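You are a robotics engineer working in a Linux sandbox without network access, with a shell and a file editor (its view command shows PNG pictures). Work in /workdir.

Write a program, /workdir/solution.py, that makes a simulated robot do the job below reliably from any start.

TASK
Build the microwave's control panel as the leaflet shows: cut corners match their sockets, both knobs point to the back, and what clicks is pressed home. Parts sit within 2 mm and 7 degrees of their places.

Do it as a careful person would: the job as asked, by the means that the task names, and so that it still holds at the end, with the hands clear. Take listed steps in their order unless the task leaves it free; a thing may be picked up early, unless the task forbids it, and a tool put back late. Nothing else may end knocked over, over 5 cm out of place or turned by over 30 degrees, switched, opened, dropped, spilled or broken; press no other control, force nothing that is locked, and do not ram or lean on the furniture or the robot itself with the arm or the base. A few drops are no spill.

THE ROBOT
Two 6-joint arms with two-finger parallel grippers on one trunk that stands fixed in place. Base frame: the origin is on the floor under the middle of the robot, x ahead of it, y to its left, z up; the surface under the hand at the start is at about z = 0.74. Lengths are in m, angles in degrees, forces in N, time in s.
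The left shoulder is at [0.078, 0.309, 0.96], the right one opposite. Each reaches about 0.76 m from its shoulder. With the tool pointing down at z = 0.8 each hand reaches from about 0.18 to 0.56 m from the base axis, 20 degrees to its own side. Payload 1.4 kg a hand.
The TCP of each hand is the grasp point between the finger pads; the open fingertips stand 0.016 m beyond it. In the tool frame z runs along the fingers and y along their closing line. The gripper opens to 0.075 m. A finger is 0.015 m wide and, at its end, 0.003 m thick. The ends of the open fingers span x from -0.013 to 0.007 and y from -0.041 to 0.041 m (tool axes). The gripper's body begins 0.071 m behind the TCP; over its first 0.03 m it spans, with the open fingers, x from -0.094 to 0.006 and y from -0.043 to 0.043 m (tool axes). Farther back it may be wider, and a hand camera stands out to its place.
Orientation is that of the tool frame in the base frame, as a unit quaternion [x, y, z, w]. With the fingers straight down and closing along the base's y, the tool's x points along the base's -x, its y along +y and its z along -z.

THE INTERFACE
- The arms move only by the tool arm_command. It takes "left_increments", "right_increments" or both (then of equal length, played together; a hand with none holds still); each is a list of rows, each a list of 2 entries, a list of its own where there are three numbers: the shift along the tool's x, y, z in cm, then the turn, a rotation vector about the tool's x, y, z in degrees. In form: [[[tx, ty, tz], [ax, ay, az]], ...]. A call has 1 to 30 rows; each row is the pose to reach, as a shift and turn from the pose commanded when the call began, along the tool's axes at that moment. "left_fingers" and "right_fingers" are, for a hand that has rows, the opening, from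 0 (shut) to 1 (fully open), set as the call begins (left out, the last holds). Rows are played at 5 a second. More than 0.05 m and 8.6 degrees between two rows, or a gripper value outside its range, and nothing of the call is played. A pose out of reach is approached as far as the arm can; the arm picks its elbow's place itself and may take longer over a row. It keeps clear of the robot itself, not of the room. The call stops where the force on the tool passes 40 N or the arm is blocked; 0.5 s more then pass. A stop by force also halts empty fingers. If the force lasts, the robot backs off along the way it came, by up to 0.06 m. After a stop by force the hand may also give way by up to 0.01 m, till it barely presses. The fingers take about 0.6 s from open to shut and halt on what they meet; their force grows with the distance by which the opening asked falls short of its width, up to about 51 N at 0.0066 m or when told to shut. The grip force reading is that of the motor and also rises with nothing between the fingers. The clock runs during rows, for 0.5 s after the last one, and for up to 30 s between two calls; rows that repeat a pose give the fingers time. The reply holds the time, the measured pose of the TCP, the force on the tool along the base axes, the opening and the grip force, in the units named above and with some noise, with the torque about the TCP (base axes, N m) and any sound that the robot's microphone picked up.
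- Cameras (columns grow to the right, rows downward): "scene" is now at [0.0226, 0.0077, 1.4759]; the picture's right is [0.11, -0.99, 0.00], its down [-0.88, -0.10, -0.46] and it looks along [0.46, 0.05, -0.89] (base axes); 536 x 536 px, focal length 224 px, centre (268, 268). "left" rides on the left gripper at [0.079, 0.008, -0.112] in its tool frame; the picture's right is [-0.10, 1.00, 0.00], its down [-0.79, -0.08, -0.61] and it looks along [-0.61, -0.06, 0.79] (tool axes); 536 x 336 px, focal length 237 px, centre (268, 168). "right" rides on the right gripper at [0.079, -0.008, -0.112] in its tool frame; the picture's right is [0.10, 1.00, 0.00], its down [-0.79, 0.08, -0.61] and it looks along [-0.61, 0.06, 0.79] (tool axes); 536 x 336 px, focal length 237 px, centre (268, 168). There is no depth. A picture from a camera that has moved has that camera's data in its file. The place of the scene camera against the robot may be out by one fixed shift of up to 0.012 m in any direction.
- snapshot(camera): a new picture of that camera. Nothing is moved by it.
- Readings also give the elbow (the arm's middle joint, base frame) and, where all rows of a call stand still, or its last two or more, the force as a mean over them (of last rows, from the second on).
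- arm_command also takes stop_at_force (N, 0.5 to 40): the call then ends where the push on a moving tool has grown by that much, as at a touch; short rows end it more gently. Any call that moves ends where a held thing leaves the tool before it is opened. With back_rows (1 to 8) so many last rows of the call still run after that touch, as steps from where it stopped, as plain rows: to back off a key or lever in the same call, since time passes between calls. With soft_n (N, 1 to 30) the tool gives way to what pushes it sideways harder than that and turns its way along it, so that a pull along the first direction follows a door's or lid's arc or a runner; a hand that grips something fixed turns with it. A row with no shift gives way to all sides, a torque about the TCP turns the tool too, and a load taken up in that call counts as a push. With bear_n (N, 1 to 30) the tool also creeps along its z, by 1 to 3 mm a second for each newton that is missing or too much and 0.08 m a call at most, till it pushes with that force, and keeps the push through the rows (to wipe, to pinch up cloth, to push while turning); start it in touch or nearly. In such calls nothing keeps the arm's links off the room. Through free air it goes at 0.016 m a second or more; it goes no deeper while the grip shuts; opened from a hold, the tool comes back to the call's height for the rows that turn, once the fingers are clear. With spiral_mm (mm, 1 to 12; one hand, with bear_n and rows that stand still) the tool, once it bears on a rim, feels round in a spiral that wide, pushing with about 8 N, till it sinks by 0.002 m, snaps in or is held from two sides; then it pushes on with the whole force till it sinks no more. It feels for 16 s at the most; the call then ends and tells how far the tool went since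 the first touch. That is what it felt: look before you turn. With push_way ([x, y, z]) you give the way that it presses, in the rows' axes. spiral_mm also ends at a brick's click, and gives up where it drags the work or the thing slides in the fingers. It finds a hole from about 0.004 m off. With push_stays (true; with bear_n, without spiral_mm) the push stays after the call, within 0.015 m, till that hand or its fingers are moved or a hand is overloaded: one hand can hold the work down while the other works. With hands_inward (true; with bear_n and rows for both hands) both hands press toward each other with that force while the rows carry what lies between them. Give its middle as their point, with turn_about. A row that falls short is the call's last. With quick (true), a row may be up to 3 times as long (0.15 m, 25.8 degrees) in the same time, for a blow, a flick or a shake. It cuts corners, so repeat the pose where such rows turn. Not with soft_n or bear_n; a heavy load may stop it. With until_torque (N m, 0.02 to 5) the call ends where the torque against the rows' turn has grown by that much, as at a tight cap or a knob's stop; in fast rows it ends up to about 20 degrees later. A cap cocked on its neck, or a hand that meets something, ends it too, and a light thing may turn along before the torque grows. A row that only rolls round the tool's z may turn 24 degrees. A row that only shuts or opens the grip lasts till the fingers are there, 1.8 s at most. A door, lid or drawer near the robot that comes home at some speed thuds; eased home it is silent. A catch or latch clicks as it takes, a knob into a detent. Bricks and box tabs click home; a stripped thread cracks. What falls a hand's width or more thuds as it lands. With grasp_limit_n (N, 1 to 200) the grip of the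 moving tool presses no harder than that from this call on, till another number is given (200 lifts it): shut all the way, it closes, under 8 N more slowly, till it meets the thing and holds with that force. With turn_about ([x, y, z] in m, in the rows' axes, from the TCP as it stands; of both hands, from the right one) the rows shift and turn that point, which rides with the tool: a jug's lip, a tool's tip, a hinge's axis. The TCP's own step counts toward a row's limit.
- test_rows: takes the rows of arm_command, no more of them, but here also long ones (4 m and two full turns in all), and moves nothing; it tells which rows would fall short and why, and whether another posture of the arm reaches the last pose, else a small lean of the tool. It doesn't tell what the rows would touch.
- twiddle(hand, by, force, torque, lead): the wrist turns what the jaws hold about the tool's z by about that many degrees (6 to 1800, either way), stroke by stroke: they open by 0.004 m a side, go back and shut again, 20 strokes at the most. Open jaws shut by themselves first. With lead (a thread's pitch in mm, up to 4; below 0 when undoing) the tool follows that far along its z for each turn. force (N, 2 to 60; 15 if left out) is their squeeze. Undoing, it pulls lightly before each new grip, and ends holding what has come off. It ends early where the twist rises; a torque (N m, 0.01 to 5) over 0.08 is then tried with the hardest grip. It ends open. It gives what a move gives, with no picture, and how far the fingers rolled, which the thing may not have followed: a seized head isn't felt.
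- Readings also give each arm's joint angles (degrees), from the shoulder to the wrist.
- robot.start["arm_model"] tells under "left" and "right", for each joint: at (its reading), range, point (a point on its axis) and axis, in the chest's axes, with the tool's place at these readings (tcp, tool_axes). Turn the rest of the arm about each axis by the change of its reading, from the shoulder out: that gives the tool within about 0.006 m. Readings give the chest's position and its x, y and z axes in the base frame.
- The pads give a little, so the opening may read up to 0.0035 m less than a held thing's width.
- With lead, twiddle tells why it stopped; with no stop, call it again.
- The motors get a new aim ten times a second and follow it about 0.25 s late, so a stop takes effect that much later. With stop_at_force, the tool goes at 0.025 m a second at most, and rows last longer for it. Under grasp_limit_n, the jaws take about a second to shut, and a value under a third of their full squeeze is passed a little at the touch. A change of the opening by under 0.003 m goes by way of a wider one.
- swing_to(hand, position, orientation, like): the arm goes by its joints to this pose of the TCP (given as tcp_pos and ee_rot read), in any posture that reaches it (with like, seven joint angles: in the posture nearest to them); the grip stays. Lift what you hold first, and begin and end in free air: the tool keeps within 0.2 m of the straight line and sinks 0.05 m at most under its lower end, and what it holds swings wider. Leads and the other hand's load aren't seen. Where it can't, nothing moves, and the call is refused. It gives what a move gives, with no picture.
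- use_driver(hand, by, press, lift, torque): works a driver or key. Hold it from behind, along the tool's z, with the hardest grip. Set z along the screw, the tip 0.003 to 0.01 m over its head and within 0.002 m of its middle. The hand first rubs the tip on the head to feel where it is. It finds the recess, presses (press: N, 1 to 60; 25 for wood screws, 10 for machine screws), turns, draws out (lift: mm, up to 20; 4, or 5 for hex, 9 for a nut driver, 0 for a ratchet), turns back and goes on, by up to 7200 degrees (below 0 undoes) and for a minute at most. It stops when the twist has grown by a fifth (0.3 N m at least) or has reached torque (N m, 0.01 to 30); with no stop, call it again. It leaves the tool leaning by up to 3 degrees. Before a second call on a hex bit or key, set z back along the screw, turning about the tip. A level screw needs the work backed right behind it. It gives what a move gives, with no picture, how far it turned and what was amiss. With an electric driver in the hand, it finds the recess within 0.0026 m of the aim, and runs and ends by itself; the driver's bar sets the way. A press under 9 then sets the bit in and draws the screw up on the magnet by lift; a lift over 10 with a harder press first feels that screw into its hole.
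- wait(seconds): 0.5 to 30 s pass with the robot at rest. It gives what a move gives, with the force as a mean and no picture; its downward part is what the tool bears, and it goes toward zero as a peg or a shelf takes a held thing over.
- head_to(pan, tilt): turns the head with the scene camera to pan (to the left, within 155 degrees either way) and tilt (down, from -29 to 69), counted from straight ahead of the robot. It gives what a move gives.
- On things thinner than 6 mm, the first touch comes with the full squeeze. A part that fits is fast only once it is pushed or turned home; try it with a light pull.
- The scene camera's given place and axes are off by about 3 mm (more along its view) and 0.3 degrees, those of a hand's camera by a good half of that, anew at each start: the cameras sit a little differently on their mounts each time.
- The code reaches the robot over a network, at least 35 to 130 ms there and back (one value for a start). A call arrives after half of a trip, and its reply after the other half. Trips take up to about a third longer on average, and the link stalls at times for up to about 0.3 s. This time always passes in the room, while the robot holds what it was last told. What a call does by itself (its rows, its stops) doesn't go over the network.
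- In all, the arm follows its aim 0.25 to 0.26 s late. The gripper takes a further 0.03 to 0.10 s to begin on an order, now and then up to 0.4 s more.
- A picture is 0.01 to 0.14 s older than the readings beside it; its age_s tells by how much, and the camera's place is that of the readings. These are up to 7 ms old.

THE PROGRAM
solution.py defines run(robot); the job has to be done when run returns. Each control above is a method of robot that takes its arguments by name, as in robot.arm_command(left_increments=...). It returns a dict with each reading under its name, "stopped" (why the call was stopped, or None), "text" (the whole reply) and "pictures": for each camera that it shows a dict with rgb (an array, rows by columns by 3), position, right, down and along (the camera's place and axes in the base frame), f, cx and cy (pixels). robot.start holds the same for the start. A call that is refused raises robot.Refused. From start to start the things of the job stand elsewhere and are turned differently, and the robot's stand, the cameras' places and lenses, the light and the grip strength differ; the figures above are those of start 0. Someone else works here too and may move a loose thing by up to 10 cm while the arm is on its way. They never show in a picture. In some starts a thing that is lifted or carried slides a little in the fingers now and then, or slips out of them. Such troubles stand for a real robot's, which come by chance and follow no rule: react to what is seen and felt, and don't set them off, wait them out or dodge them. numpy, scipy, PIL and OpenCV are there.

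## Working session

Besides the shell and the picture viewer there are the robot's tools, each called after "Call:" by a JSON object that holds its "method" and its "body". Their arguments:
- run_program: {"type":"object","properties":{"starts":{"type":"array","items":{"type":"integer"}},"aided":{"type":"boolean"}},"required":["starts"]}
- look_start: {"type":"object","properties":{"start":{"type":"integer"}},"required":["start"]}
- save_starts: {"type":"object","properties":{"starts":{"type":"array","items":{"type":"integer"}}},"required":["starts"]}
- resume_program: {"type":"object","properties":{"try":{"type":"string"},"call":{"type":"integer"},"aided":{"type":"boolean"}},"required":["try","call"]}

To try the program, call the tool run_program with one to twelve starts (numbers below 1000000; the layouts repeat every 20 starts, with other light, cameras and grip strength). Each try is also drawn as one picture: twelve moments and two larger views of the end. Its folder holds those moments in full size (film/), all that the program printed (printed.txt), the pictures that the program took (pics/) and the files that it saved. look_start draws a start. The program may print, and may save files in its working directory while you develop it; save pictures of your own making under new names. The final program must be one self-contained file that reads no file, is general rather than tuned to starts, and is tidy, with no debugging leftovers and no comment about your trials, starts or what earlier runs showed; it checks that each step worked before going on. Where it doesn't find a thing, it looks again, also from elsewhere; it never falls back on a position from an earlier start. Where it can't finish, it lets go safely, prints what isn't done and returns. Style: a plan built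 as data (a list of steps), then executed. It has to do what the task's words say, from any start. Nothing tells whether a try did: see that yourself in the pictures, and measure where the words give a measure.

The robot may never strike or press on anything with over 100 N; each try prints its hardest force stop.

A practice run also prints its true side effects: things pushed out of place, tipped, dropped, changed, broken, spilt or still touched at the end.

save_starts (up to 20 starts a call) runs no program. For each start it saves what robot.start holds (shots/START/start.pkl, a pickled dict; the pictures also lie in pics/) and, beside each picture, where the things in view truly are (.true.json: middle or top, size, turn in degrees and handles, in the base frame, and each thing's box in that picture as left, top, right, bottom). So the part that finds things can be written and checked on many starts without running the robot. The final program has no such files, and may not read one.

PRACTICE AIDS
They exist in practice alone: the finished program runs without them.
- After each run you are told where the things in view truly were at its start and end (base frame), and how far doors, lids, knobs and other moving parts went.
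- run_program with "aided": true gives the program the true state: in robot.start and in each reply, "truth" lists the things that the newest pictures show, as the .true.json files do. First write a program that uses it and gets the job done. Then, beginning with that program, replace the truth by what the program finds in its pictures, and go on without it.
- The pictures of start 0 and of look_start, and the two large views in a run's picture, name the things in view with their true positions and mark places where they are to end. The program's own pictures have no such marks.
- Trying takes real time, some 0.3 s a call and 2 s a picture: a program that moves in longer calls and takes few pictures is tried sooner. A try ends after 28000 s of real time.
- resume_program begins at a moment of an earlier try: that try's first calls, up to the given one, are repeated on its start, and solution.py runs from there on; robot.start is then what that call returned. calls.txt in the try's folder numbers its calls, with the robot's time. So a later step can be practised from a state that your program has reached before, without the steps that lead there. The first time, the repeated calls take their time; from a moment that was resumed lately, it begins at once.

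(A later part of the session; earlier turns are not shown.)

```bash
cd /workdir && cat src/j_handling.py src/k_seating.py
```

```text
# ---------------------------------------------------------------- looking about

CALIBRATION_VIEWS = ((0, -10, 15, 230, 33), (30, -45, 10, 200, 30), (60, 25, 22, 190, 40), (80, 0, 0, 200, 22), (10, -15, 38, 180, 58),
                     (-10, -85, 22, 180, 45), (70, 0, 5, 290, 42), (90, 50, 20, 170, 42))
SURVEY_VIEWS = ((45, 5, 95, 70, 0, 0), (15, 40, 70, 60, 0, 90), (5, 20, 110, 40, -30, 90), (-25, 40, 70, 50, 0, 90), (-35, 10, 120, 50, -30, 90),
                (-50, 0, 100, 75, 0, 0), (-35, 30, 90, 80, 0, -30), (-15, 40, 80, 60, 30, -90), (-25, 40, 70, 50, -30, -60),
                (-15, 40, 70, 50, -30, -60), (-5, 40, 70, 40, -30, -30), (0, 10, 85, 80, 0, 0))


def placed(things):
    return [(thing.kind.shape, thing.pose) for thing in things]


def others_than(bench, thing):
    return placed(other for other in bench.things if other is not thing)


def terrain_of(bench, margin=4.0):
    held = [arm.held for arm in bench.arms]
    return Terrain(bench.board, placed(thing for thing in bench.things if thing not in held), margin)


def park(bench, arm):
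    home = np.array([48 * arm.outward, 0, 100, 65, 0, 0.0])
    if np.abs(arm.joints - home).max() > 6:
        travel(arm, arm.pose_at(home), terrain_of(bench), headroom=50)


def make_way(bench, arm):
    for other in bench.arms:
        if other is not arm:
            park(bench, other)


def viewpoint(arm, target, heading, pitch, distance, lean):
    """The tool pose whose camera sees the target from that distance, on a line that leans so far from the vertical."""
    R = pointing(heading, pitch)
    eye = target + distance * (turn(2, heading) @ turn(1, -lean))[:, 2]
    return frame(eye - R @ arm.mount[:3, 3], R)


def learn_arm(bench, arm, stray):
    """Looks for the board, if it isn't known yet, and then at it from many sides; stray shifts the search along x."""
    s = arm.outward
    for y, heading in ((30, -10), (-60, -25), (120, 0)):
        if bench.board is None:
            with suppress(Trouble):
                travel(arm, viewpoint(arm, np.array([520 + stray, s * y, 0]), s * heading, 15, 290, 32), terrain_of(bench))
                bench.look(arm)
    for y, heading, pitch, distance, lean in CALIBRATION_VIEWS if bench.board is not None else ():
        poses = (viewpoint(arm, apply(bench.board, [-s * y, 0, 0]), s * heading, pitch + more, distance, min(lean + more, 60))
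                 for more in range(0, 30, 5))
        pose = next((pose for pose in poses if arm.leeway(pose) > 8), None)
        if pose is not None:
            with suppress(Trouble):
                travel(arm, pose, terrain_of(bench), headroom=70)
                bench.look(arm)
    park(bench, arm)


def take_bearings(bench):
    """Finds the board and calibrates both arms on it."""
    for arm in bench.arms:
        found = bench.find_mount(arm)
        park(bench, arm)
        if not found:
            bench.find_mount(arm)
    for stray in (0, -40, 40):
        for arm in bench.arms:
            if len(arm.sightings) < 5:
                learn_arm(bench, arm, stray)
    if any(len(arm.sightings) < 5 for arm in bench.arms):
        raise Trouble('the board is not to be seen')
    bench.board_sigmas = (0.01, 0.01, 0.001)


def look_around(bench, stray=0.0, wanted=lambda: False):
    """Surveys the whole table, or until something that is wanted shows; stray varies the views by some degrees."""
    for arm in bench.arms:
        make_way(bench, arm)
        for joints in SURVEY_VIEWS:
            joints = (joints + bench.rng.uniform(-stray, stray, 6) * [1, 0, 0, 0.3, 0.5, 2]) * arm.outward ** np.array([1, 0, 0, 0, 1, 1])
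            with suppress(Trouble):
                travel(arm, arm.pose_at(joints), terrain_of(bench), FULL_OPENING, headroom=70)
                bench.survey(bench.look(arm))
            if wanted():
                return


def views_of(bench, spot, distance, swings):
    """Yields views of a spot from that distance, swung round it by these angles, with the arm that gets there best."""
    arm = min(bench.arms, key=lambda arm: apart(arm.root, spot) + 0.5 * apart(arm.pose, spot))
    make_way(bench, arm)
    toward = np.degrees(np.arctan2(*(spot - arm.root)[1::-1, 3]))
    terrain = terrain_of(bench)
    for swing in swings:
        poses = (viewpoint(arm, spot[:3, 3], toward + swing, pitch, distance, pitch + 18) for pitch in (15, 25, 35, 0, 45, -15))
        pose = next((pose for pose in poses if arm.leeway(pose) > 5 and terrain.clearance(pose, hand_points(FULL_OPENING)) > 15
                     and reachable(arm, pose, 0)), None)
        if pose is not None:
            travel(arm, pose, terrain, FULL_OPENING, headroom=40)
            yield bench.look(arm, learn=False)


# ---------------------------------------------------------------- taking up and setting down

SLIDES = np.vstack([lattice([0], [0, 4, 8], [-18, -8, 8, 18]), lattice([0], [-3, 0, 3, 6, 9, 12], [0]), lattice([-2.5, 2.5], [0], [0])])


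def spread(*sigmas):
    return np.diag(np.array(sigmas, float) ** 2)


def along_sight(eye, pose, sigma):
    """The covariance of a shift of the pose along the line of sight."""
    ray = np.r_[unit(apply(inv(pose), eye)), 0, 0, 0]
    return sigma ** 2 * np.outer(ray, ray)


def sight_shift(camera, pose, height):
    """The shift along the line of sight that raises a part by that height."""
    sight = pose[:3, 3] - camera[:3, 3]
    return sight * height / sight[2]


def refine(view, camera, kind, pose, doubt, blockers=(), blur=0.6):
    """Updates a part's pose of that covariance from a picture taken at that camera pose; its size there may be off by blur pixels.

    The fit's support is not a number where too little of the part shows.
    """
    T = inv(camera) @ pose
    size_bias = along_sight(camera[:3, 3], pose, blur * T[2, 3] ** 2 / (view.focus * kind.size[:2].mean()))
    prior = np.linalg.inv(doubt)
    fit = fit_edges(view, kind.shape, T, prior, blockers, bias=size_bias + spread(0.05, 0.05, 0.05, 0.5, 0.5, 0.1))
    if kind in KNOBS:
        fit.pose = by_pointer(view, kind, fit.pose, 24)
    return Fit(camera @ fit.pose, prior + fit.information, fit.support if fit.count > 30 else np.nan, fit.count, fit.evidence)


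def seen_in(bench, views, thing, pose, doubt):
    """A part's pose as these views have it, going by this guess, and the mean support."""
    supports = []
    for view in views:
        fit = refine(view, view.pose, thing.kind, pose, doubt, bench.around(view, thing), 2.5)
        pose, doubt = fit.pose, fit.doubt
        supports += [] if np.isnan(fit.support) else [fit.support]
    return pose, np.mean(supports or 0)


def nearest_turn(kind, pose, like):
    """The same placing of a symmetric part, turned to be closest to another."""
    angle = gap(pose, like)[5]
    return pose @ frame(yaw=angle - wrap(angle, kind.period))


def reachable(arm, T, height):
    path = np.vstack([np.linspace(arm.joints, arm.joints_at(raised(T, height + 60)), 5)[1:], arm.joints_at(raised(T, np.array([height, 0]))),
                      arm.joints_at(frame([-8, 0, -6]) @ T)])
    return arm.allows(path)


def first_reachable(hold, choices):
    for _, pose, is_seat in choices:
        if reachable(hold.arm, pose @ hold.tool, 25):
            return pose, is_seat
    raise Trouble('the hand can take its part nowhere')


def rise(arm, height):
    """Lifts the hand straight up, or as nearly so as the arm reaches."""
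    T = raised(arm.pose, height)
    if arm.leeway(T) > 0:
        arm.glide(T, learn=False)
    else:
        arm.follow(lifted(arm.joints[None], np.array([height])), pace=0.6, learn=False)
    if height > 20:
        arm.realign()


def inspect(bench, arm, thing):
    """Looks at a loose part from close by. Returns the view, and by how much the part is turned against what was known."""
    kind, view = thing.kind, bench.look(arm)
    if thing.askew:
        fit = refine(view, view.pose, kind, thing.pose, spread(1.5, 1.5, 1.5, 4, 4, 4), bench.around(view, thing))
    else:
        fit = recognise(view, thing.looks, thing.pose, bench.around(view, thing))
    pose, support = nearest_turn(kind, fit.pose, thing.pose), fit.support
    note('  inspect', pose[:3, 3], yaw_of(pose), support, truth_at(pose, 25))  #D
    if not support > 0.6:
        bench.forget(thing, thing.pose)
        bench.survey(view)
        raise Trouble(f'the {kind.name} is not where it was')
    before, thing.pose, thing.score, thing.distance = thing.pose, pose, support, 200
    return view, gap(before, pose)[5]


def pick(bench, thing, choices):
    """Takes a part up in the first of these ways that the robot allows, and returns the hold as it turned out."""
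    kind = thing.kind
    for cost, hold, opening in choices[:30]:
        make_way(bench, hold.arm)
        if reachable(hold.arm, thing.pose @ hold.tool, HOVER):
            break
        thing.tried += (hold,)
    else:
        raise Trouble(f'no hand can take the {kind.name}')
    arm = hold.arm
    note('PICK', kind.name, thing.pose[:2, 3], yaw_of(thing.pose), arm.side, 'cost', cost, 'width', hold.grip.width, 'opening', opening, 'short', hold.grip.short, 'tip', hold.grip.tip, 'pitch', np.degrees(np.arcsin(-hold.tool[2, 0])), 'heading', wrap(yaw_of(thing.pose @ hold.tool) - 180))  #D
    travel(arm, raised(thing.pose @ hold.tool, HOVER), terrain_of(bench), opening)
    view, turned = inspect(bench, arm, thing)
    if kind.round and not hold.seats:
        hold.tool = frame(yaw=-turned) @ hold.tool
    elif abs(turned) > 12:
        raise Trouble(f'the {kind.name} lies another way round')
    thing.tried += (hold,)
    doubt = along_sight(view.pose[:3, 3], thing.pose, 1.0 if view.anchored else 2.0) + spread(0.5, 0.5, 0.3, 0.6, 0.6, 2)
    pose = first = view.to_arm @ thing.pose
    slack = 1.1 if hold.seats or kind in (FUSE, FASCIA) else min(2.5, (kind.top - hold.grip.tip) / 3)

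    def tool():
        steady = frame(yaw=gap(pose, first)[5] * kind.round)
        return (pose if thing.askew else level(pose, pose[2, 3])) @ steady @ hold.tool

    def follow_up(motion):
        closer = bench.look(arm, anchor=False)
        fit = refine(closer, closer.pose, thing.looks, pose, doubt + motion, bench.around(closer, thing))
        note('  track', gap(pose, fit.pose), fit.support, 'z', fit.pose[2, 3], 'tool', gap(fit.pose @ hold.tool, arm.pose))  #D
        if fit.support < 0.4:
            raise Trouble(f'lost sight of the {kind.name}')
        thing.pose = frame(apply(inv(view.to_arm), fit.pose[:3, 3]), thing.pose[:3, :3])
        return fit.pose, fit.doubt

    arm.settle(raised(tool(), 14), 2.5, 4)
    pose, doubt = follow_up(spread(0.5, 0.5, 0.3, 0.1, 0.1, 0.3))
    for _ in range(3):
        arm.settle(tool(), 1.8, slack)
        pose, doubt = follow_up(spread(0.4, 0.4, 0.25, 0.1, 0.1, 0.3))
        miss = arm.pose[:3, 3] - tool()[:3, 3]
        if np.hypot(*miss[:2]) < 2.5 and abs(miss[2]) < slack + 0.4:
            break
    if miss[2] > 4:
        bench.survey(view)
        raise Trouble(f'the fingers do not get down beside the {kind.name}')
    if hold.grip.width < 10 and not thing.askew:
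        arm.work([(2, raised(tool(), -2), 0 * UP), (2, raised(tool(), -2), -UP)], PAD[0])
        note('NOTE table', apply(arm.pose, PAD)[:, 2].min() - pose[2, 3])  #D
        pose = frame(0.8 * sight_shift(arm.pose @ arm.mount, pose, np.clip(apply(arm.pose, PAD)[:, 2].min() - pose[2, 3], -3, 2))) @ pose
    arm.grip(0, hold.grip.squeeze)
    note('  gripped', arm.opening, arm.reply[f'{arm.side}_grasp_force'])  #D
    grip, skew = hold.grip, 0 if kind.round else hold.skew
    excess = arm.opening + min(1.3, grip.squeeze / 30) - grip.width
    if not -3.5 < excess < 3.5 + (3 if thing.askew else 0.25 * skew):
        bench.forget(thing, thing.pose)
        raise Trouble(f'the fingers missed the {kind.name}')
    jammed = (skew > 5 or tilt_of(thing.pose) > 20) and excess > 1.6
    if jammed:
        grip = replace(grip, width=grip.width + excess, seats=False)
    arm.held, arm.in_hand = thing, pinched(grip, inv(arm.pose) @ pose, turns=not (kind.round or jammed))
    arm.hand_doubt = in_pads(arm, np.eye(4), 0.8, 0.3, 0.8, 0.4, 1.0, 0.4) + doubt * np.outer(*2 * [[1, 1, 1, 0, 0, 0]])
    arm.hand_doubt[5, 5] += 25 * kind.round
    arm.hand_doubt[2, 2] -= 0.55
    thing.askew = False
    with suppress(Shifted):
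        check_hold(bench, arm, bench.look(arm, anchor=False), 0.6, slides=())
    rise(arm, 25)
    check_hold(bench, arm, bench.look(arm, anchor=False), 0.6)
    return Hold(arm, inv(arm.in_hand), grip)


def pinched(grip, in_hand, turns):
    """Where shutting fingers leave a part: upright midway between the pads and, if it turns, with its sides flat against them."""
    centre = frame([grip.x, 0, grip.tip + 3])
    T = in_hand @ centre
    across = T[1, :3] * [1, 1, 0]
    across = T[:3, :3] @ unit(np.round(across) if turns else across)
    axis = np.cross(across, [0, 1, 0])
    return frame(T[:3, 3] * [1, 0, 1], rot(unit(axis) * np.degrees(np.arcsin(np.linalg.norm(axis)))) @ T[:3, :3]) @ inv(centre)


def in_pads(arm, axes, *sigmas):
    """The covariance of the held part's pose for these spreads of a shift and turn between the pads, along axes of the tool."""
    across = carry_over(inv(arm.in_hand) @ frame([0, 0, 11]) @ axes)
    return across @ spread(*sigmas) @ across.T


def check_hold(bench, arm, view, blur=2.5, slides=SLIDES):
    """Measures anew how the part sits in the hand; it may have slid down, or turned about the line between the pads."""
    kind, blockers = arm.held.kind, bench.around(view, arm.held)
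    if arm.opening < EMPTY:
        raise Trouble(f'the {kind.name} slipped out')
    plumb = frame(R=turn(1, np.degrees(np.arctan2(-arm.pose[2, 0], -arm.pose[2, 2]))))
    doubt = arm.hand_doubt + in_pads(arm, plumb, 0.12, 0.08, 0.5, 0.05, 0.6, 0.05) + spread(0, 0, 0, 0, 0, kind.round)
    best = refine(view, arm.mount, kind, arm.in_hand, doubt, blockers, blur)
    if best.support < 0.78 and kind is not FUSE:
        doubt, pads = doubt + in_pads(arm, plumb, 0.7, 0.1, 2, 0.1, 3, 0.1), frame([0, 0, 11]) @ plumb

        def plausibility(fit):
            aside, _, drop, _, swing, _ = gap(inv(fit.pose) @ pads, inv(arm.in_hand) @ pads)
            return fit.evidence - 0.012 * abs(swing) - 0.04 * abs(aside) - 0.03 * max(0, drop - 8) - 0.01 * max(0, -drop)

        others = [refine(view, arm.mount, kind, pads @ nudge([aside, 0, drop, 0, swing, 0]) @ inv(pads) @ arm.in_hand, doubt, blockers)
                  for aside, drop, swing in slides]
        others = [fit for fit in others if fit.support > 0 and apply(inv(fit.pose), PAD)[:, 2].min() < kind.top]
        best = max([best, *others], key=lambda fit: plausibility(fit) + 0.05 * (fit is best))
    note('  in hand', gap(arm.in_hand, best.pose), best.support, 'opening', arm.opening)  #D
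    if np.abs(gap(arm.in_hand, best.pose) / [1, 1, 1, 3, 3, 3]).max() > 1.6: note('NOTE slid', np.round(gap(arm.in_hand, best.pose)).astype(int).tolist(), best.support)  #D
    if best.support < 0.42:
        raise Shifted(f'the {kind.name} has shifted in the fingers')
    arm.in_hand, arm.hand_doubt = best.pose, best.doubt


def let_go(bench, hold, pose):
    """Opens the fingers halfway to whatever stands beside them and rises straight up, leaving the part at that pose."""
    arm, terrain = hold.arm, terrain_of(bench, margin=0.3)
    tool = raised(pose @ inv(arm.in_hand), 2)
    free = next((more for more in range(2, 28) if terrain.clearance(tool, finger_points(hold.grip.width + more), -9) < 0), 28)
    if arm.load.any():
        arm.relax()
    arm.held.pose, arm.held = pose, None
    arm.grip(min(max(hold.grip.width, arm.opening) + np.clip(free / 2, 4, 0.7 * hold.grip.room), FULL_OPENING))
    rise(arm, 32)


def put(bench, hold, spot):
    """Sets the held part down on the table, even if it no longer shows how it sits in the hand."""
    arm = hold.arm
    note('PUT', spot[:2, 3], yaw_of(spot))  #D
    travel(arm, raised(spot, 20) @ inv(arm.in_hand), terrain_of(bench))
    view = bench.look(arm)
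    with suppress(Shifted):
        check_hold(bench, arm, view)
    down = view.to_arm @ spot @ inv(arm.in_hand)
    arm.work([(3, raised(down, 4), 0 * UP), (3, raised(down, -2), 0 * UP), (3, raised(down, -2), -2 * UP)], foot_of(hold))
    note('  down', gap(view.to_arm @ spot, arm.pose @ arm.in_hand))  #D
    let_go(bench, hold, level(inv(view.to_arm) @ arm.pose @ arm.in_hand))


def foot_of(hold):
    """The point of the held part's foot that lies under the fingers, in the tool's frame."""
    return apply(hold.arm.in_hand, [hold.grip.x, 0, 0])


# ---------------------------------------------------------------- seating parts

BESIDE_BOARD = np.array([0, -65, 48.0])


@dataclass(eq=False)
class Step:
    """One part of the leaflet.

    x: its place along the board; foot: its foot's height over the board when home; entry: that height when it first meets its seat;
    way: how it is brought in; press: where it is pressed till it clicks, if it does; plug: the size of what has to mate.
    """
    kind: Kind
    x: float
    foot: float
    entry: float
    way: callable
    press: tuple = None
    plug: tuple = None

    def seats(self, board):
        return board @ frame([self.x, 0, self.foot], yaw=np.arange(0, 360, self.kind.period))


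def shove(pose, down=0.0, along=(0, 0), rows=2):
    """A stroke: the part goes to the pose while it is pressed down and pushed sideways."""
    return rows, pose, np.array([*along, -down], float)


class Seating:
    """A held part over its seat. Poses and forces are given in the seat's frame."""

    def __init__(self, bench, hold, step, goal):
        self.bench, self.hold, self.arm, self.step, self.goal = bench, hold, hold.arm, step, goal
        self.mouth, self.view, self.heard = step.entry - step.foot, None, len(bench.sounds)

    def tool(self, pose):
        return self.view.to_arm @ self.goal @ pose @ inv(self.arm.in_hand)

    @property
    def part(self):
        """Where the part is by the arm's readings."""
        return inv(self.view.to_arm @ self.goal) @ self.arm.pose @ self.arm.in_hand

    @property
    def miss(self):
        return gap(frame(), self.part)

    def look(self, learn=False):
        earlier, self.view = self.view, self.bench.look(self.arm, learn=learn)
        if earlier is not None and earlier.anchored and not self.view.anchored and not learn:
            self.view.to_arm, self.view.anchored = earlier.to_arm, True
        check_hold(self.bench, self.arm, self.view)
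        note('  MISS', self.view.anchored, self.miss, truth_at(self.goal))  #D

    def hover(self, pose, within=1.5):
        for _ in range(3):
            self.arm.settle(self.tool(pose), within / 1.5, 2.5)
            self.look()
            if apart(self.part, pose) + abs(np.radians(gap(pose, self.part)[5])) * self.step.kind.size[0] / 5 < within:
                break

    def work(self, *strokes):
        self.arm.work([(rows, self.tool(pose), self.goal[:3, :3] @ force) for rows, pose, force in strokes], foot_of(self.hold))
        note('   felt', strokes[-1][2], self.miss)  #D

    def land(self, pose, force):
        """Comes down by position, and pushes only once it must be in touch: a push into free air would carry the soft arm aside."""
        self.work(shove(raised(pose, 1)), shove(raised(pose, -2)), shove(raised(pose, -2), force))

    def lift_off(self):
        self.arm.relax()
        rise(self.arm, max(4, self.mouth + 6 - self.miss[2]))

    def shift_to(self, height):
        """The shift along the line of sight, the least certain direction, that brings the part's foot to that height."""
        part = self.part
        return sight_shift(part @ inv(self.arm.in_hand) @ self.arm.mount, raised(part, 8), height - part[2, 3])

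    def gauge(self):
        """Corrects the part's distance from the camera, knowing that its foot rests on the seat's mouth."""
        part, shift = self.part, self.shift_to(self.mouth)
        note('  gauge', -np.sign(shift[2]) * np.linalg.norm(shift))  #D
        if np.linalg.norm(shift) < 4.5:
            self.arm.in_hand = self.arm.in_hand @ inv(part) @ frame(0.7 * shift) @ part

    def clicked(self):
        return snapped(self.bench, self.heard)

    def is_in(self):
        miss = self.miss[:3]
        return -4 < miss[2] < 0.5 * self.mouth and min(np.hypot(*miss[:2]), np.hypot(*(miss + self.shift_to(0))[:2])) < 3.5


def snapped(bench, heard):
    """Whether the last sound, after so many that were heard before, was that of a part going home."""
    return bench.sounds[heard:][-1:] == ['snap']


def corner_first(seating, sense, offset):
    """Dips one corner, slides it against the seat's walls and then stands the part up, so that errors of some mm don't matter."""
    step, arm, mouth = seating.step, seating.arm, seating.mouth
    plug = np.array(step.plug or step.kind.size[:2])
    corners = unit(disc(2, corners=8)) if step.kind.round else rect(2, 2)
    dip = 3.0 if step.kind.round else np.clip(0.11 * plug.min(), 1.5, 3.0)
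    terrain = terrain_of(seating.bench, margin=1.0)

    def canted(corner, back, height=0.0):
        slope = np.degrees(np.arctan(np.minimum(dip / plug, 0.22))) * corner
        return nudge([*(-sense * back * corner), mouth + height, -slope[1], slope[0], 0])

    def awkwardness(corner):
        tool = seating.tool(canted(corner, offset))
        squeeze = terrain.clearance(raised(inv(seating.view.to_arm) @ tool, 1), hand_points(arm.opening + 1.5)) < 0
        return 3 * squeeze + sense * unit(corner) @ inv(arm.in_hand)[:2, 0]

    corners = [corner for corner in corners if arm.leeway(seating.tool(canted(corner, offset, 6))) > 0]
    for corner in (4 * sorted(corners, key=awkwardness))[:4]:
        note(' way', corner)  #D
        along = sense * unit(corner)
        seating.hover(canted(corner, offset, 6))
        seating.land(canted(corner, offset), 2.2)
        for push in (1.0, 1.8, 2.6):
            seating.work(shove(canted(corner, -0.6, -2), 2.2, push * along, 3))
            if seating.miss[:2] @ along > 4:
                break
        else:
            seating.work(shove(frame([0, 0, mouth - 3]), 3, 1.5 * along, 4), shove(frame(), 6, rows=4), shove(frame(), 6),
                         shove(frame(), 2, rows=3))
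        if seating.clicked():
            return True
        seating.look()
        if seating.is_in():
            return True
        if np.hypot(*seating.miss[:2]) < 6 and tilt_of(seating.part) < 4:
            seating.gauge()
        seating.lift_off()
    return False


def into_socket(seating):
    return corner_first(seating, 1, 2.6)


def over_peg(seating):
    return corner_first(seating, -1, 1.7 if seating.step.kind.round else 2.0)


def onto_clips(seating):
    """Lays the fuse into the mouths of its clips, with the fingers between the two."""
    for _ in range(6):
        seating.hover(frame([0, 0, seating.mouth + 5]), 1.2)
        seating.land(frame([0, 0, seating.mouth]), 1.5)
        seating.arm.relax()
        seating.look()
        x, y, z = seating.miss[:3] - [0, 0, seating.mouth]
        note('NOTE lay', x, y, z)  #D
        if abs(x) < 1.3 and abs(y) < 3 and z < 4:
            return True
        seating.lift_off()
    return False


def onto_posts(seating):
    """Lowers the fascia over the shafts; once they are through, the pointed posts lead it on while it is wiggled and pressed."""
    def heights():
        return apply(seating.part, POSTS)[:, 2]

    seating.arm.glide(seating.tool(frame(BESIDE_BOARD * UP)))
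    seating.arm.settle(seating.tool(frame([0, 0, 32])), 2, 3)
    wiggled = 0
    for aim in ((0, 0), (0, 0), *disc(2.2, corners=4), *disc(3.4, corners=6)):
        note(' way', aim)  #D
        seating.hover(frame([*aim, seating.mouth + 9]), 1.0)
        seating.land(frame([*aim, seating.mouth + 1]), 1.0)
        seating.look()
        if heights().mean() < seating.mouth + 1.2:
            for force, twist in ((2.5, 0), (3.5, 0.4), (3.5, -0.4), (6, 0.4), (6, -0.4), (9, 0)):
                seating.work(shove(frame([0, 0, heights().mean() - 2], yaw=twist), force, rows=4))
                note('    ends', heights())  #D
                if heights().max() < 6.5:
                    return True
            seating.look()  #D
            wiggled += 1
        seating.lift_off()
        if wiggled == 2:
            break
    return False


def seat(bench, hold, step, goal):
    """Brings the held part into its seat and lets it go."""
    arm, seating = hold.arm, Seating(bench, hold, step, goal)
    note('SEAT', yaw_of(goal), 'pitch', np.degrees(np.arcsin(-hold.tool[2, 0])), 'heading', wrap(yaw_of(goal @ hold.tool) - 180), 'leeway', arm.leeway(goal @ hold.tool), 'tip', apply(hold.tool, PAD)[:, 2].min())  #D
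    travel(arm, goal @ frame(BESIDE_BOARD if step.kind is FASCIA else [0, 0, seating.mouth + 16]) @ inv(arm.in_hand), terrain_of(bench))
    seating.look(learn=True)
    if not step.way(seating):
        raise Trouble(f'the {step.kind.name} does not go in')
    for force in (13, 20) if step.press and step.kind is not FUSE else ():
        if not seating.clicked():
            seating.work(shove(frame(), force, rows=5), shove(frame(), force), shove(frame(), 2, rows=4))
    arm.held.fitted = True
    let_go(bench, hold, goal)


def hand_for(bench, tools, opening, terrain):
    """The arm that takes one of these tool poses most easily, and the index of that pose."""
    costs = np.array([strain(arm, raised(tools, 3), opening, terrain) + np.abs(gap(arm.pose, tools)[:, 3:]).sum(1) / 300
                      + (apart(arm.pose, tools) > 100) for arm in bench.arms])
    for side, i in np.column_stack(np.unravel_index(np.argsort(costs, None)[:8], costs.shape)):
        arm = bench.arms[side]
        make_way(bench, arm)
        if np.isfinite(costs[side, i]) and reachable(arm, tools[i], 20):
            return arm, i
    raise Trouble('no hand reaches there')


def poke(bench, thing, point, forces=(10, 17, 24)):
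    """Presses on a part with the shut fingertips, harder and harder till something clicks."""
    headings = (-30, 0, 30) if thing.kind is FUSE else range(-90, 91, 30)
    tools = np.array([grasp(Grip(0, heading, 0, 0), pitch) for heading in headings for pitch in PITCHES])
    tips = np.array([PAD[(PAD @ tool[2, :3]).argmin()] for tool in tools])
    tools = frame(apply(thing.pose, point) - apply(tools, tips[:, None])[:, 0]) @ tools
    arm, i = hand_for(bench, tools, 0, terrain_of(bench, margin=1.0))
    note('POKE', thing.kind.name, arm.side, 'pitch', np.degrees(np.arcsin(-tools[i][2, 0])), 'heading', wrap(yaw_of(tools[i]) - 180))  #D
    travel(arm, raised(tools[i], 22), terrain_of(bench), 0)
    tool, heard = bench.look(arm, learn=False).to_arm @ tools[i], len(bench.sounds)
    proud = 4.7 if thing.kind is FUSE else 1.5
    arm.settle(raised(tool, proud + 5), 0.9, 2.5)
    try:
        arm.work([(3, raised(tool, proud - 3), 0 * UP), (2, raised(tool, proud - 3), -3 * UP)], tips[i])
        for force in forces:
            note('  poked', force, arm.pose[:3, 3] - tool[:3, 3])  #D
            if snapped(bench, heard) or apart(arm.pose, tool) > 5:
                break
            arm.work([(5, tool, -force * UP), (1, tool, -force * UP)], tips[i])
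        arm.relax()
    except Stopped:
        pass
    rise(arm, 30)


def centre_fuse(bench, fuse):
    """Shuts the fingers round the fuse's ends and its clips together, as low as the end stops allow, which sets it between them."""
    tools = fuse.pose @ np.array([grasp(Grip(0, heading, 32, 1.9), pitch) for heading in (0, 180) for pitch in PITCHES])
    arm, i = hand_for(bench, tools, 43, terrain_of(bench, margin=1.0))
    note('NOTE centre')  #D
    travel(arm, raised(tools[i], 22), terrain_of(bench), 43)
    tool = bench.look(arm, learn=False).to_arm @ tools[i]
    for higher in (0, 1.1, 2.2, 3.3):
        arm.settle(raised(tool, higher), 1.5, 0.7)
        arm.relax()
        arm.grip(0, 15)
        width = arm.opening
        note('NOTE width', arm.opening, arm.pose[2, 3] - tool[2, 3])  #D
        arm.grip(43)
        if width < 33.2:
            break
    rise(arm, 30)


def how_it_sits(bench, views, step, thing):
    """The pose of a part that has been let go in its seat, and the fit's support. It may lean, or lie on the seat's mouth."""
    kind, mouth = thing.kind, step.entry - step.foot
    views = sorted(views, key=lambda view: -crosswise((inv(thing.pose) @ view.pose)[:3, 3]))
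    if kind is FUSE:
        doubt, starts = spread(0.3, 2, 0.5, 3, 0.1, 1), [frame([0, y, z]) for y in (0, -3, 3) for z in (0, mouth)]
    else:
        leans = [(angle * x, angle * y) for angle in (9, 18, 30) for x, y in ((1, 0), (0, 1), (-1, 0), (0, -1)) if kind is not FASCIA]
        doubt = spread(0.7, 0.7, 1.5, 3, 3, 2)
        starts = [frame(), frame([0, 0, mouth])] + [frame([0, 0, 6]) @ nudge([0, 0, 0, *lean, 0]) @ frame([0, 0, -6]) for lean in leans]
    found = [seen_in(bench, views, thing, thing.pose @ start, doubt) for start in starts]
    bonus = 0.0 if kind is FUSE else 0.1
    pose, support = max(found, key=lambda entry: entry[1] + bonus * (entry is found[0]))
    note('  AFTER', kind.name, len(views), gap(thing.pose, pose), support, found[0][1], truth_at(thing.pose))  #D
    return pose, support
```

Call:
{"method": "run_program", "body": {"starts": [168,220,221,222,223,224,225,226,227,228,229,230]}}

```text
start 168: the program ran to its end; ended at 1173 s after 932 calls; force stops 0; side effects: none; picture: runs/050_start168/film.png
truly, at the start (base frame, m): clockwork timer middle [0.609, 0.339, 0.758], turned 127.0 degrees; stop keycap middle [0.284, -0.025, 0.751], turned 147.0 degrees; door plunger middle [0.359, -0.164, 0.756], turned -154.0 degrees; display module middle [0.264, 0.116, 0.749], turned -126.0 degrees; relay middle [0.626, 0.195, 0.748], turned -3.0 degrees; buzzer middle [0.324, 0.355, 0.747], turned 5.0 degrees; line fuse middle [0.341, 0.294, 0.755], turned -93.0 degrees; microswitch middle [0.451, -0.132, 0.748], turned -38.0 degrees; microswitch middle [0.405, 0.186, 0.748], turned 43.0 degrees; fascia middle [0.631, -0.041, 0.748], turned 105.0 degrees; display bezel middle [0.354, 0.01, 0.746], turned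 -92.0 degrees; small knob middle [0.442, -0.357, 0.749], turned -75.0 degrees; large knob middle [0.475, -0.228, 0.749], turned -170.0 degrees; grooved block middle [0.341, 0.294, 0.747], turned -93.0 degrees
truly, at the end (base frame, m): clockwork timer middle [0.505, 0.066, 0.774], turned -90.0 degrees; stop keycap middle [0.505, 0.006, 0.777], turned 90.0 degrees; start keycap middle [0.505, -0.018, 0.777], turned 90.0 degrees; door plunger middle [0.505, -0.046, 0.772], turned -90.0 degrees; fascia middle [0.505, 0.08, 0.772], turned -90.0 degrees; display bezel middle [0.505, 0.194, 0.783], turned -90.0 degrees; small knob middle [0.505, 0.124, 0.79], turned -89.0 degrees; large knob middle [0.505, 0.066, 0.79], turned -91.0 degrees; grooved block middle [0.341, 0.294, 0.747], turned -93.0 degrees
The panel is built.

start 220: the program ran to its end; ended at 1093 s after 846 calls; force stops 0; side effects: none; picture: runs/050_start220/film.png
truly, at the start (base frame, m): power selector middle [0.571, 0.163, 0.758], turned -176.0 degrees; clockwork timer middle [0.347, 0.347, 0.758], turned -66.0 degrees; stop keycap middle [0.683, 0.011, 0.751], turned 75.0 degrees; start keycap middle [0.553, -0.163, 0.751], turned 163.0 degrees; door plunger middle [0.375, -0.255, 0.756], turned -137.0 degrees; display module middle [0.496, 0.216, 0.749], turned -107.0 degrees; relay middle [0.37, 0.099, 0.748], turned -9.0 degrees; buzzer middle [0.342, 0.18, 0.747], turned -49.0 degrees; line fuse middle [0.502, 0.342, 0.755], turned -62.0 degrees; microswitch middle [0.49, -0.234, 0.748], turned 51.0 degrees; microswitch middle [0.383, -0.164, 0.748], turned -18.0 degrees; fascia middle [0.618, -0.048, 0.748], turned -90.0 degrees; display bezel middle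 [0.754, -0.238, 0.746], turned -159.0 degrees; small knob middle [0.278, -0.018, 0.749], turned -98.0 degrees; large knob middle [0.547, -0.353, 0.749], turned -42.0 degrees; grooved block middle [0.502, 0.342, 0.747], turned -62.0 degrees
truly, at the end (base frame, m): clockwork timer middle [0.505, -0.034, 0.774], turned -90.0 degrees; fascia middle [0.505, -0.02, 0.772], turned -90.0 degrees; display bezel middle [0.505, 0.094, 0.783], turned -91.0 degrees; small knob middle [0.505, 0.024, 0.79], turned -89.0 degrees; large knob middle [0.505, -0.034, 0.79], turned -90.0 degrees; grooved block middle [0.502, 0.342, 0.747], turned -62.0 degrees
The panel is built.

start 221: the program ran to its end; ended at 1102 s after 880 calls; force stops 0; side effects: none; picture: runs/050_start221/film.png
truly, at the start (base frame, m): power selector middle [0.739, 0.31, 0.758], turned -87.0 degrees; clockwork timer middle [0.361, 0.357, 0.758], turned -127.0 degrees; stop keycap middle [0.637, -0.177, 0.751], turned 109.0 degrees; start keycap middle [0.636, -0.116, 0.751], turned 101.0 degrees; door plunger middle [0.468, -0.323, 0.756], turned -58.0 degrees; display module middle [0.609, 0.07, 0.749], turned 29.0 degrees; relay middle [0.634, 0.254, 0.748], turned -80.0 degrees; buzzer middle [0.476, 0.297, 0.747], turned -93.0 degrees; microswitch middle [0.433, 0.234, 0.748], turned 2.0 degrees; microswitch middle [0.324, -0.117, 0.748], turned 61.0 degrees; fascia middle [0.303, 0.139, 0.748], turned -96.0 degrees; display bezel middle [0.371, -0.334, 0.746], turned -47.0 degrees; small knob middle [0.419, -0.084, 0.749], turned 23.0 degrees; large knob middle [0.548, -0.3, 0.749], turned 56.0 degrees; grooved block middle [0.437, 0.363, 0.747], turned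 -99.0 degrees
truly, at the end (base frame, m): power selector middle [0.505, 0.124, 0.774], turned -90.0 degrees; clockwork timer middle [0.505, 0.066, 0.774], turned -90.0 degrees; stop keycap middle [0.505, 0.006, 0.777], turned -90.0 degrees; start keycap middle [0.505, -0.018, 0.777], turned -90.0 degrees; door plunger middle [0.505, -0.046, 0.772], turned 90.0 degrees; display module middle [0.505, 0.194, 0.765], turned -89.0 degrees; fascia middle [0.505, 0.08, 0.772], turned -90.0 degrees; display bezel middle [0.505, 0.194, 0.783], turned -90.0 degrees; small knob middle [0.505, 0.124, 0.79], turned -90.0 degrees; large knob middle [0.505, 0.066, 0.79], turned -92.0 degrees; grooved block middle [0.437, 0.364, 0.747], turned -99.0 degrees
The panel is built.

start 222: the program ran to its end; ended at 1031 s after 808 calls; force stops 0; side effects: none; picture: runs/050_start222/film.png
truly, at the start (base frame, m): power selector middle [0.297, 0.167, 0.758], turned 12.0 degrees; clockwork timer middle [0.411, 0.229, 0.758], turned 58.0 degrees; stop keycap middle [0.377, -0.269, 0.751], turned -53.0 degrees; start keycap middle [0.415, 0.025, 0.751], turned 166.0 degrees; door plunger middle [0.37, -0.063, 0.756], turned 32.0 degrees; display module middle [0.402, 0.104, 0.749], turned -37.0 degrees; relay middle [0.558, 0.412, 0.748], turned 81.0 degrees; buzzer middle [0.507, 0.426, 0.747], turned 16.0 degrees; line fuse middle [0.323, 0.266, 0.755], turned -89.0 degrees; microswitch middle [0.399, 0.172, 0.748], turned -67.0 degrees; microswitch middle [0.367, -0.188, 0.748], turned 90.0 degrees; fascia middle [0.621, 0.063, 0.748], turned 109.0 degrees; display bezel middle [0.334, -0.374, 0.746], turned -95.0 degrees; small knob middle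 [0.571, -0.238, 0.749], turned 119.0 degrees; large knob middle [0.421, -0.147, 0.749], turned -10.0 degrees; grooved block middle [0.323, 0.266, 0.747], turned -89.0 degrees
truly, at the end (base frame, m): clockwork timer middle [0.505, 0.016, 0.774], turned -90.0 degrees; stop keycap middle [0.505, -0.044, 0.777], turned 90.0 degrees; start keycap middle [0.505, -0.068, 0.777], turned -90.0 degrees; door plunger middle [0.505, -0.096, 0.772], turned 90.0 degrees; fascia middle [0.505, 0.03, 0.772], turned -90.0 degrees; display bezel middle [0.505, 0.144, 0.783], turned -90.0 degrees; small knob middle [0.505, 0.074, 0.79], turned -89.0 degrees; large knob middle [0.505, 0.016, 0.79], turned -90.0 degrees; grooved block middle [0.323, 0.266, 0.747], turned -89.0 degrees
The panel is built.

start 223: the program ran to its end; ended at 1137 s after 883 calls; force stops 0; side effects: none; picture: runs/050_start223/film.png
truly, at the start (base frame, m): power selector middle [0.325, 0.011, 0.758], turned -114.0 degrees; clockwork timer middle [0.407, 0.306, 0.758], turned -129.0 degrees; stop keycap middle [0.633, -0.349, 0.751], turned 137.0 degrees; start keycap middle [0.368, -0.239, 0.751], turned -176.0 degrees; door plunger middle [0.391, -0.536, 0.756], turned -100.0 degrees; display module middle [0.424, -0.003, 0.749], turned -70.0 degrees; buzzer middle [0.678, 0.064, 0.747], turned 174.0 degrees; line fuse middle [0.474, 0.155, 0.755], turned -82.0 degrees; microswitch middle [0.574, -0.373, 0.748], turned -161.0 degrees; microswitch middle [0.516, -0.482, 0.748], turned -34.0 degrees; fascia middle [0.607, -0.038, 0.748], turned -87.0 degrees; display bezel middle [0.451, -0.499, 0.746], turned -91.0 degrees; small knob middle [0.585, -0.438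, 0.749], turned 148.0 degrees; large knob middle [0.57, -0.313, 0.749], turned -56.0 degrees; grooved block middle [0.474, 0.155, 0.747], turned -82.0 degrees
truly, at the end (base frame, m): power selector middle [0.505, -0.026, 0.774], turned -90.0 degrees; clockwork timer middle [0.505, -0.084, 0.774], turned -90.0 degrees; stop keycap middle [0.505, -0.144, 0.777], turned -90.0 degrees; start keycap middle [0.505, -0.168, 0.777], turned -90.0 degrees; door plunger middle [0.505, -0.196, 0.772], turned 90.0 degrees; display module middle [0.505, 0.044, 0.765], turned -89.0 degrees; microswitch middle [0.505, -0.168, 0.764], turned -90.0 degrees; microswitch middle [0.505, -0.144, 0.764], turned 90.0 degrees; fascia middle [0.505, -0.07, 0.772], turned -90.0 degrees; display bezel middle [0.505, 0.044, 0.783], turned -89.0 degrees; small knob middle [0.505, -0.026, 0.79], turned -92.0 degrees; large knob middle [0.505, -0.084, 0.79], turned -91.0 degrees
The panel is built.

start 224: the program ran to its end; ended at 1008 s after 820 calls; force stops 0; side effects: none; picture: runs/050_start224/film.png
truly, at the start (base frame, m): power selector middle [0.586, 0.087, 0.758], turned 175.0 degrees; clockwork timer middle [0.484, 0.159, 0.758], turned -168.0 degrees; stop keycap middle [0.361, -0.302, 0.751], turned -20.0 degrees; start keycap middle [0.388, -0.225, 0.751], turned -125.0 degrees; door plunger middle [0.597, -0.453, 0.756], turned -49.0 degrees; display module middle [0.571, 0.236, 0.749], turned 45.0 degrees; relay middle [0.347, 0.018, 0.748], turned -96.0 degrees; buzzer middle [0.568, 0.358, 0.747], turned 25.0 degrees; line fuse middle [0.411, 0.186, 0.755], turned -66.0 degrees; microswitch middle [0.487, -0.336, 0.748], turned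 76.0 degrees; microswitch middle [0.361, -0.151, 0.748], turned -27.0 degrees; fascia middle [0.618, -0.12, 0.748], turned -94.0 degrees; display bezel middle [0.583, -0.377, 0.746], turned 121.0 degrees; small knob middle [0.467, -0.455, 0.749], turned 102.0 degrees; large knob middle [0.412, -0.012, 0.749], turned -95.0 degrees; grooved block middle [0.411, 0.186, 0.747], turned -66.0 degrees
truly, at the end (base frame, m): power selector middle [0.505, -0.026, 0.774], turned -90.0 degrees; clockwork timer middle [0.505, -0.084, 0.774], turned -90.0 degrees; stop keycap middle [0.505, -0.144, 0.777], turned 90.0 degrees; start keycap middle [0.505, -0.168, 0.777], turned -90.0 degrees; door plunger middle [0.505, -0.196, 0.772], turned 90.0 degrees; display module middle [0.505, 0.044, 0.765], turned -89.0 degrees; relay middle [0.505, 0.004, 0.765], turned -90.0 degrees; buzzer middle [0.505, -0.12, 0.763], turned 31.0 degrees; line fuse middle [0.505, -0.052, 0.765], turned -90.0 degrees; fascia middle [0.505, -0.07, 0.772], turned -90.0 degrees; display bezel middle [0.505, 0.044, 0.783], turned 90.0 degrees; small knob middle [0.505, -0.026, 0.79], turned -91.0 degrees; large knob middle [0.505, -0.084, 0.79], turned -91.0 degrees; grooved block middle [0.411, 0.186, 0.747], turned -66.0 degrees
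The panel is built.

start 225: the program ran to its end; ended at 1172 s after 901 calls; force stops 0; side effects: none; picture: runs/050_start225/film.png
truly, at the start (base frame, m): power selector middle [0.48, 0.428, 0.758], turned -166.0 degrees; clockwork timer middle [0.592, 0.364, 0.758], turned 51.0 degrees; stop keycap middle [0.699, -0.183, 0.751], turned -22.0 degrees; start keycap middle [0.42, -0.146, 0.751], turned 23.0 degrees; door plunger middle [0.546, -0.408, 0.756], turned 108.0 degrees; display module middle [0.463, 0.137, 0.749], turned -173.0 degrees; relay middle [0.28, 0.28, 0.748], turned -125.0 degrees; buzzer middle [0.482, 0.226, 0.747], turned 80.0 degrees; line fuse middle [0.523, 0.317, 0.755], turned -114.0 degrees; microswitch middle [0.381, 0.217, 0.748], turned 62.0 degrees; microswitch middle [0.414, -0.091, 0.748], turned 59.0 degrees; fascia middle [0.67, 0.12, 0.748], turned 101.0 degrees; display bezel middle [0.444, 0.012, 0.746], turned 150.0 degrees; small knob middle [0.474, -0.152, 0.749], turned 52.0 degrees; large knob middle [0.571, -0.275, 0.749], turned 84.0 degrees; grooved block middle [0.523, 0.317, 0.747], turned -114.0 degrees
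truly, at the end (base frame, m): stop keycap middle [0.555, -0.044, 0.777], turned 90.0 degrees; start keycap middle [0.555, -0.068, 0.777], turned 90.0 degrees; door plunger middle [0.555, -0.096, 0.772], turned 90.0 degrees; fascia middle [0.555, 0.03, 0.772], turned -90.0 degrees; display bezel middle [0.555, 0.144, 0.783], turned -89.0 degrees; small knob middle [0.555, 0.074, 0.79], turned -90.0 degrees; large knob middle [0.555, 0.016, 0.79], turned -90.0 degrees; grooved block middle [0.523, 0.317, 0.747], turned -114.0 degrees
The panel is built.

start 226: the program ran to its end; ended at 1150 s after 884 calls; force stops 0; side effects: none; picture: runs/050_start226/film.png
truly, at the start (base frame, m): power selector middle [0.417, 0.099, 0.758], turned 51.0 degrees; clockwork timer middle [0.676, 0.346, 0.758], turned -61.0 degrees; stop keycap middle [0.493, -0.261, 0.751], turned -54.0 degrees; start keycap middle [0.397, -0.278, 0.751], turned 72.0 degrees; door plunger middle [0.428, -0.222, 0.756], turned -53.0 degrees; display module middle [0.537, 0.328, 0.749], turned -21.0 degrees; relay middle [0.452, 0.173, 0.748], turned 98.0 degrees; line fuse middle [0.422, 0.34, 0.755], turned -83.0 degrees; microswitch middle [0.356, 0.063, 0.748], turned -11.0 degrees; microswitch middle [0.4, 0.037, 0.748], turned 14.0 degrees; fascia middle [0.632, 0.126, 0.748], turned -68.0 degrees; display bezel middle [0.632, -0.271, 0.746], turned 53.0 degrees; small knob middle [0.501, -0.364, 0.749], turned 76.0 degrees; large knob middle [0.512, -0.165, 0.749], turned -170.0 degrees; grooved block middle [0.422, 0.34, 0.747], turned -83.0 degrees
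truly, at the end (base frame, m): clockwork timer middle [0.505, 0.066, 0.774], turned -90.0 degrees; stop keycap middle [0.505, 0.006, 0.777], turned 90.0 degrees; start keycap middle [0.505, -0.018, 0.777], turned 89.0 degrees; door plunger middle [0.505, -0.046, 0.772], turned 90.0 degrees; fascia middle [0.505, 0.08, 0.772], turned -90.0 degrees; display bezel middle [0.505, 0.194, 0.783], turned 90.0 degrees; small knob middle [0.505, 0.124, 0.79], turned -89.0 degrees; large knob middle [0.505, 0.066, 0.79], turned -91.0 degrees; grooved block middle [0.422, 0.34, 0.747], turned -83.0 degrees
The panel is built.

start 227: the program ran to its end; ended at 1008 s after 822 calls; force stops 0; side effects: none; picture: runs/050_start227/film.png
truly, at the start (base frame, m): power selector middle [0.411, 0.013, 0.758], turned 33.0 degrees; clockwork timer middle [0.547, 0.222, 0.758], turned -45.0 degrees; stop keycap middle [0.395, -0.086, 0.751], turned -157.0 degrees; start keycap middle [0.433, -0.267, 0.751], turned -130.0 degrees; door plunger middle [0.231, -0.306, 0.756], turned -40.0 degrees; display module middle [0.563, 0.406, 0.749], turned -96.0 degrees; relay middle [0.62, 0.369, 0.748], turned -107.0 degrees; buzzer middle [0.631, 0.247, 0.747], turned -157.0 degrees; line fuse middle [0.552, 0.292, 0.755], turned -105.0 degrees; microswitch middle [0.424, -0.384, 0.748], turned -156.0 degrees; microswitch middle [0.311, -0.07, 0.748], turned 83.0 degrees; fascia middle [0.635, -0.014, 0.748], turned -89.0 degrees; display bezel middle [0.597, -0.393, 0.746], turned 40.0 degrees; small knob middle [0.422, -0.544, 0.749], turned -165.0 degrees; large knob middle [0.498, -0.292, 0.749], turned 16.0 degrees; grooved block middle [0.552,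 0.292, 0.747], turned -105.0 degrees
truly, at the end (base frame, m): power selector middle [0.505, 0.024, 0.774], turned -90.0 degrees; clockwork timer middle [0.505, -0.034, 0.774], turned -90.0 degrees; stop keycap middle [0.505, -0.094, 0.777], turned -90.0 degrees; start keycap middle [0.505, -0.118, 0.777], turned -90.0 degrees; door plunger middle [0.505, -0.146, 0.772], turned 90.0 degrees; display module middle [0.505, 0.094, 0.765], turned -90.0 degrees; relay middle [0.505, 0.054, 0.765], turned -90.0 degrees; buzzer middle [0.505, -0.07, 0.763], turned 165.0 degrees; line fuse middle [0.505, -0.002, 0.765], turned -90.0 degrees; microswitch middle [0.505, -0.094, 0.764], turned -90.0 degrees; microswitch middle [0.505, -0.118, 0.764], turned 90.0 degrees; fascia middle [0.505, -0.02, 0.772], turned -90.0 degrees; display bezel middle [0.505, 0.094, 0.783], turned 90.0 degrees; small knob middle [0.505, 0.024, 0.79], turned -92.0 degrees; large knob middle [0.505, -0.034, 0.79], turned -88.0 degrees
The panel is built.

start 228: the program ran to its end; ended at 1065 s after 855 calls; force stops 0; side effects: none; picture: runs/050_start228/film.png
truly, at the start (base frame, m): clockwork timer middle [0.609, 0.339, 0.758], turned 127.0 degrees; stop keycap middle [0.284, -0.025, 0.751], turned 147.0 degrees; door plunger middle [0.359, -0.164, 0.756], turned -154.0 degrees; display module middle [0.264, 0.116, 0.749], turned -126.0 degrees; relay middle [0.626, 0.195, 0.748], turned -3.0 degrees; buzzer middle [0.323, 0.356, 0.747], turned 5.0 degrees; line fuse middle [0.341, 0.294, 0.755], turned -93.0 degrees; microswitch middle [0.451, -0.132, 0.748], turned -38.0 degrees; microswitch middle [0.405, 0.186, 0.748], turned 43.0 degrees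; fascia middle [0.631, -0.04, 0.748], turned 105.0 degrees; display bezel middle [0.354, 0.01, 0.746], turned -92.0 degrees; small knob middle [0.442, -0.357, 0.749], turned -75.0 degrees; large knob middle [0.475, -0.228, 0.749], turned -170.0 degrees; grooved block middle [0.341, 0.294, 0.747], turned -93.0 degrees
truly, at the end (base frame, m): clockwork timer middle [0.505, 0.066, 0.774], turned -90.0 degrees; stop keycap middle [0.505, 0.006, 0.777], turned 90.0 degrees; start keycap middle [0.505, -0.018, 0.777], turned 90.0 degrees; door plunger middle [0.505, -0.046, 0.772], turned -90.0 degrees; fascia middle [0.505, 0.08, 0.772], turned -90.0 degrees; display bezel middle [0.505, 0.194, 0.783], turned -91.0 degrees; small knob middle [0.505, 0.124, 0.79], turned -90.0 degrees; large knob middle [0.505, 0.066, 0.79], turned -91.0 degrees; grooved block middle [0.341, 0.294, 0.747], turned -93.0 degrees
The panel is built.

start 229: the program ran to its end; ended at 1107 s after 886 calls; force stops 0; side effects: none; picture: runs/050_start229/film.png
truly, at the start (base frame, m): power selector middle [0.488, 0.436, 0.758], turned 77.0 degrees; clockwork timer middle [0.581, 0.277, 0.758], turned 0.0 degrees; stop keycap middle [0.391, -0.269, 0.751], turned -37.0 degrees; start keycap middle [0.435, 0.085, 0.751], turned -52.0 degrees; door plunger middle [0.496, -0.31, 0.756], turned -51.0 degrees; display module middle [0.279, 0.244, 0.749], turned -93.0 degrees; relay middle [0.347, 0.353, 0.748], turned -176.0 degrees; buzzer middle [0.575, 0.066, 0.747], turned -25.0 degrees; line fuse middle [0.405, 0.161, 0.755], turned -65.0 degrees; microswitch middle [0.565, -0.077, 0.748], turned 159.0 degrees; microswitch middle [0.704, -0.247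, 0.748], turned 179.0 degrees; fascia middle [0.654, -0.048, 0.748], turned 86.0 degrees; display bezel middle [0.38, -0.113, 0.746], turned 112.0 degrees; small knob middle [0.65, -0.264, 0.749], turned -155.0 degrees; large knob middle [0.783, -0.246, 0.749], turned -65.0 degrees; grooved block middle [0.405, 0.161, 0.747], turned -65.0 degrees
truly, at the end (base frame, m): power selector middle [0.505, 0.024, 0.774], turned -90.0 degrees; clockwork timer middle [0.505, -0.034, 0.774], turned -90.0 degrees; stop keycap middle [0.505, -0.094, 0.777], turned 90.0 degrees; start keycap middle [0.505, -0.118, 0.777], turned 90.0 degrees; door plunger middle [0.505, -0.146, 0.772], turned 90.0 degrees; display module middle [0.505, 0.094, 0.765], turned -89.0 degrees; fascia middle [0.505, -0.02, 0.772], turned -90.0 degrees; display bezel middle [0.505, 0.094, 0.783], turned 90.0 degrees; small knob middle [0.505, 0.024, 0.79], turned -90.0 degrees; large knob middle [0.505, -0.034, 0.79], turned -90.0 degrees
The panel is built.

start 230: the program ran to its end; ended at 1118 s after 887 calls; force stops 0; side effects: none; picture: runs/050_start230/film.png
truly, at the start (base frame, m): power selector middle [0.472, 0.392, 0.758], turned 90.0 degrees; clockwork timer middle [0.603, 0.246, 0.758], turned -158.0 degrees; stop keycap middle [0.704, -0.157, 0.751], turned 142.0 degrees; start keycap middle [0.429, -0.456, 0.751], turned 124.0 degrees; door plunger middle [0.478, -0.391, 0.756], turned -8.0 degrees; display module middle [0.636, 0.136, 0.749], turned 78.0 degrees; relay middle [0.394, 0.039, 0.748], turned 63.0 degrees; buzzer middle [0.309, 0.21, 0.747], turned 110.0 degrees; line fuse middle [0.383, 0.239, 0.755], turned -99.0 degrees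; microswitch middle [0.372, -0.119, 0.748], turned 149.0 degrees; microswitch middle [0.228, -0.146, 0.748], turned -42.0 degrees; fascia middle [0.63, -0.078, 0.748], turned -90.0 degrees; display bezel middle [0.308, -0.343, 0.746], turned 6.0 degrees; small knob middle [0.512, -0.28, 0.749], turned -62.0 degrees; large knob middle [0.435, -0.282, 0.749], turned -48.0 degrees; grooved block middle [0.383, 0.239, 0.747], turned -99.0 degrees
truly, at the end (base frame, m): power selector middle [0.505, 0.024, 0.774], turned -90.0 degrees; clockwork timer middle [0.505, -0.034, 0.774], turned -90.0 degrees; stop keycap middle [0.505, -0.094, 0.777], turned 90.0 degrees; start keycap middle [0.505, -0.118, 0.777], turned -90.0 degrees; door plunger middle [0.505, -0.146, 0.772], turned 90.0 degrees; display module middle [0.505, 0.094, 0.765], turned -89.0 degrees; relay middle [0.505, 0.054, 0.765], turned -90.0 degrees; buzzer middle [0.505, -0.07, 0.763], turned 25.0 degrees; line fuse middle [0.505, -0.002, 0.765], turned 90.0 degrees; microswitch middle [0.505, -0.094, 0.764], turned -90.0 degrees; microswitch middle [0.505, -0.118, 0.764], turned 90.0 degrees; fascia middle [0.505, -0.02, 0.772], turned -90.0 degrees; display bezel middle [0.505, 0.094, 0.783], turned 90.0 degrees; small knob middle [0.505, 0.024, 0.79], turned -90.0 degrees; large knob middle [0.505, -0.034, 0.79], turned -90.0 degrees; grooved block middle [0.383, 0.239, 0.747], turned -99.0 degrees
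The panel is built.
```

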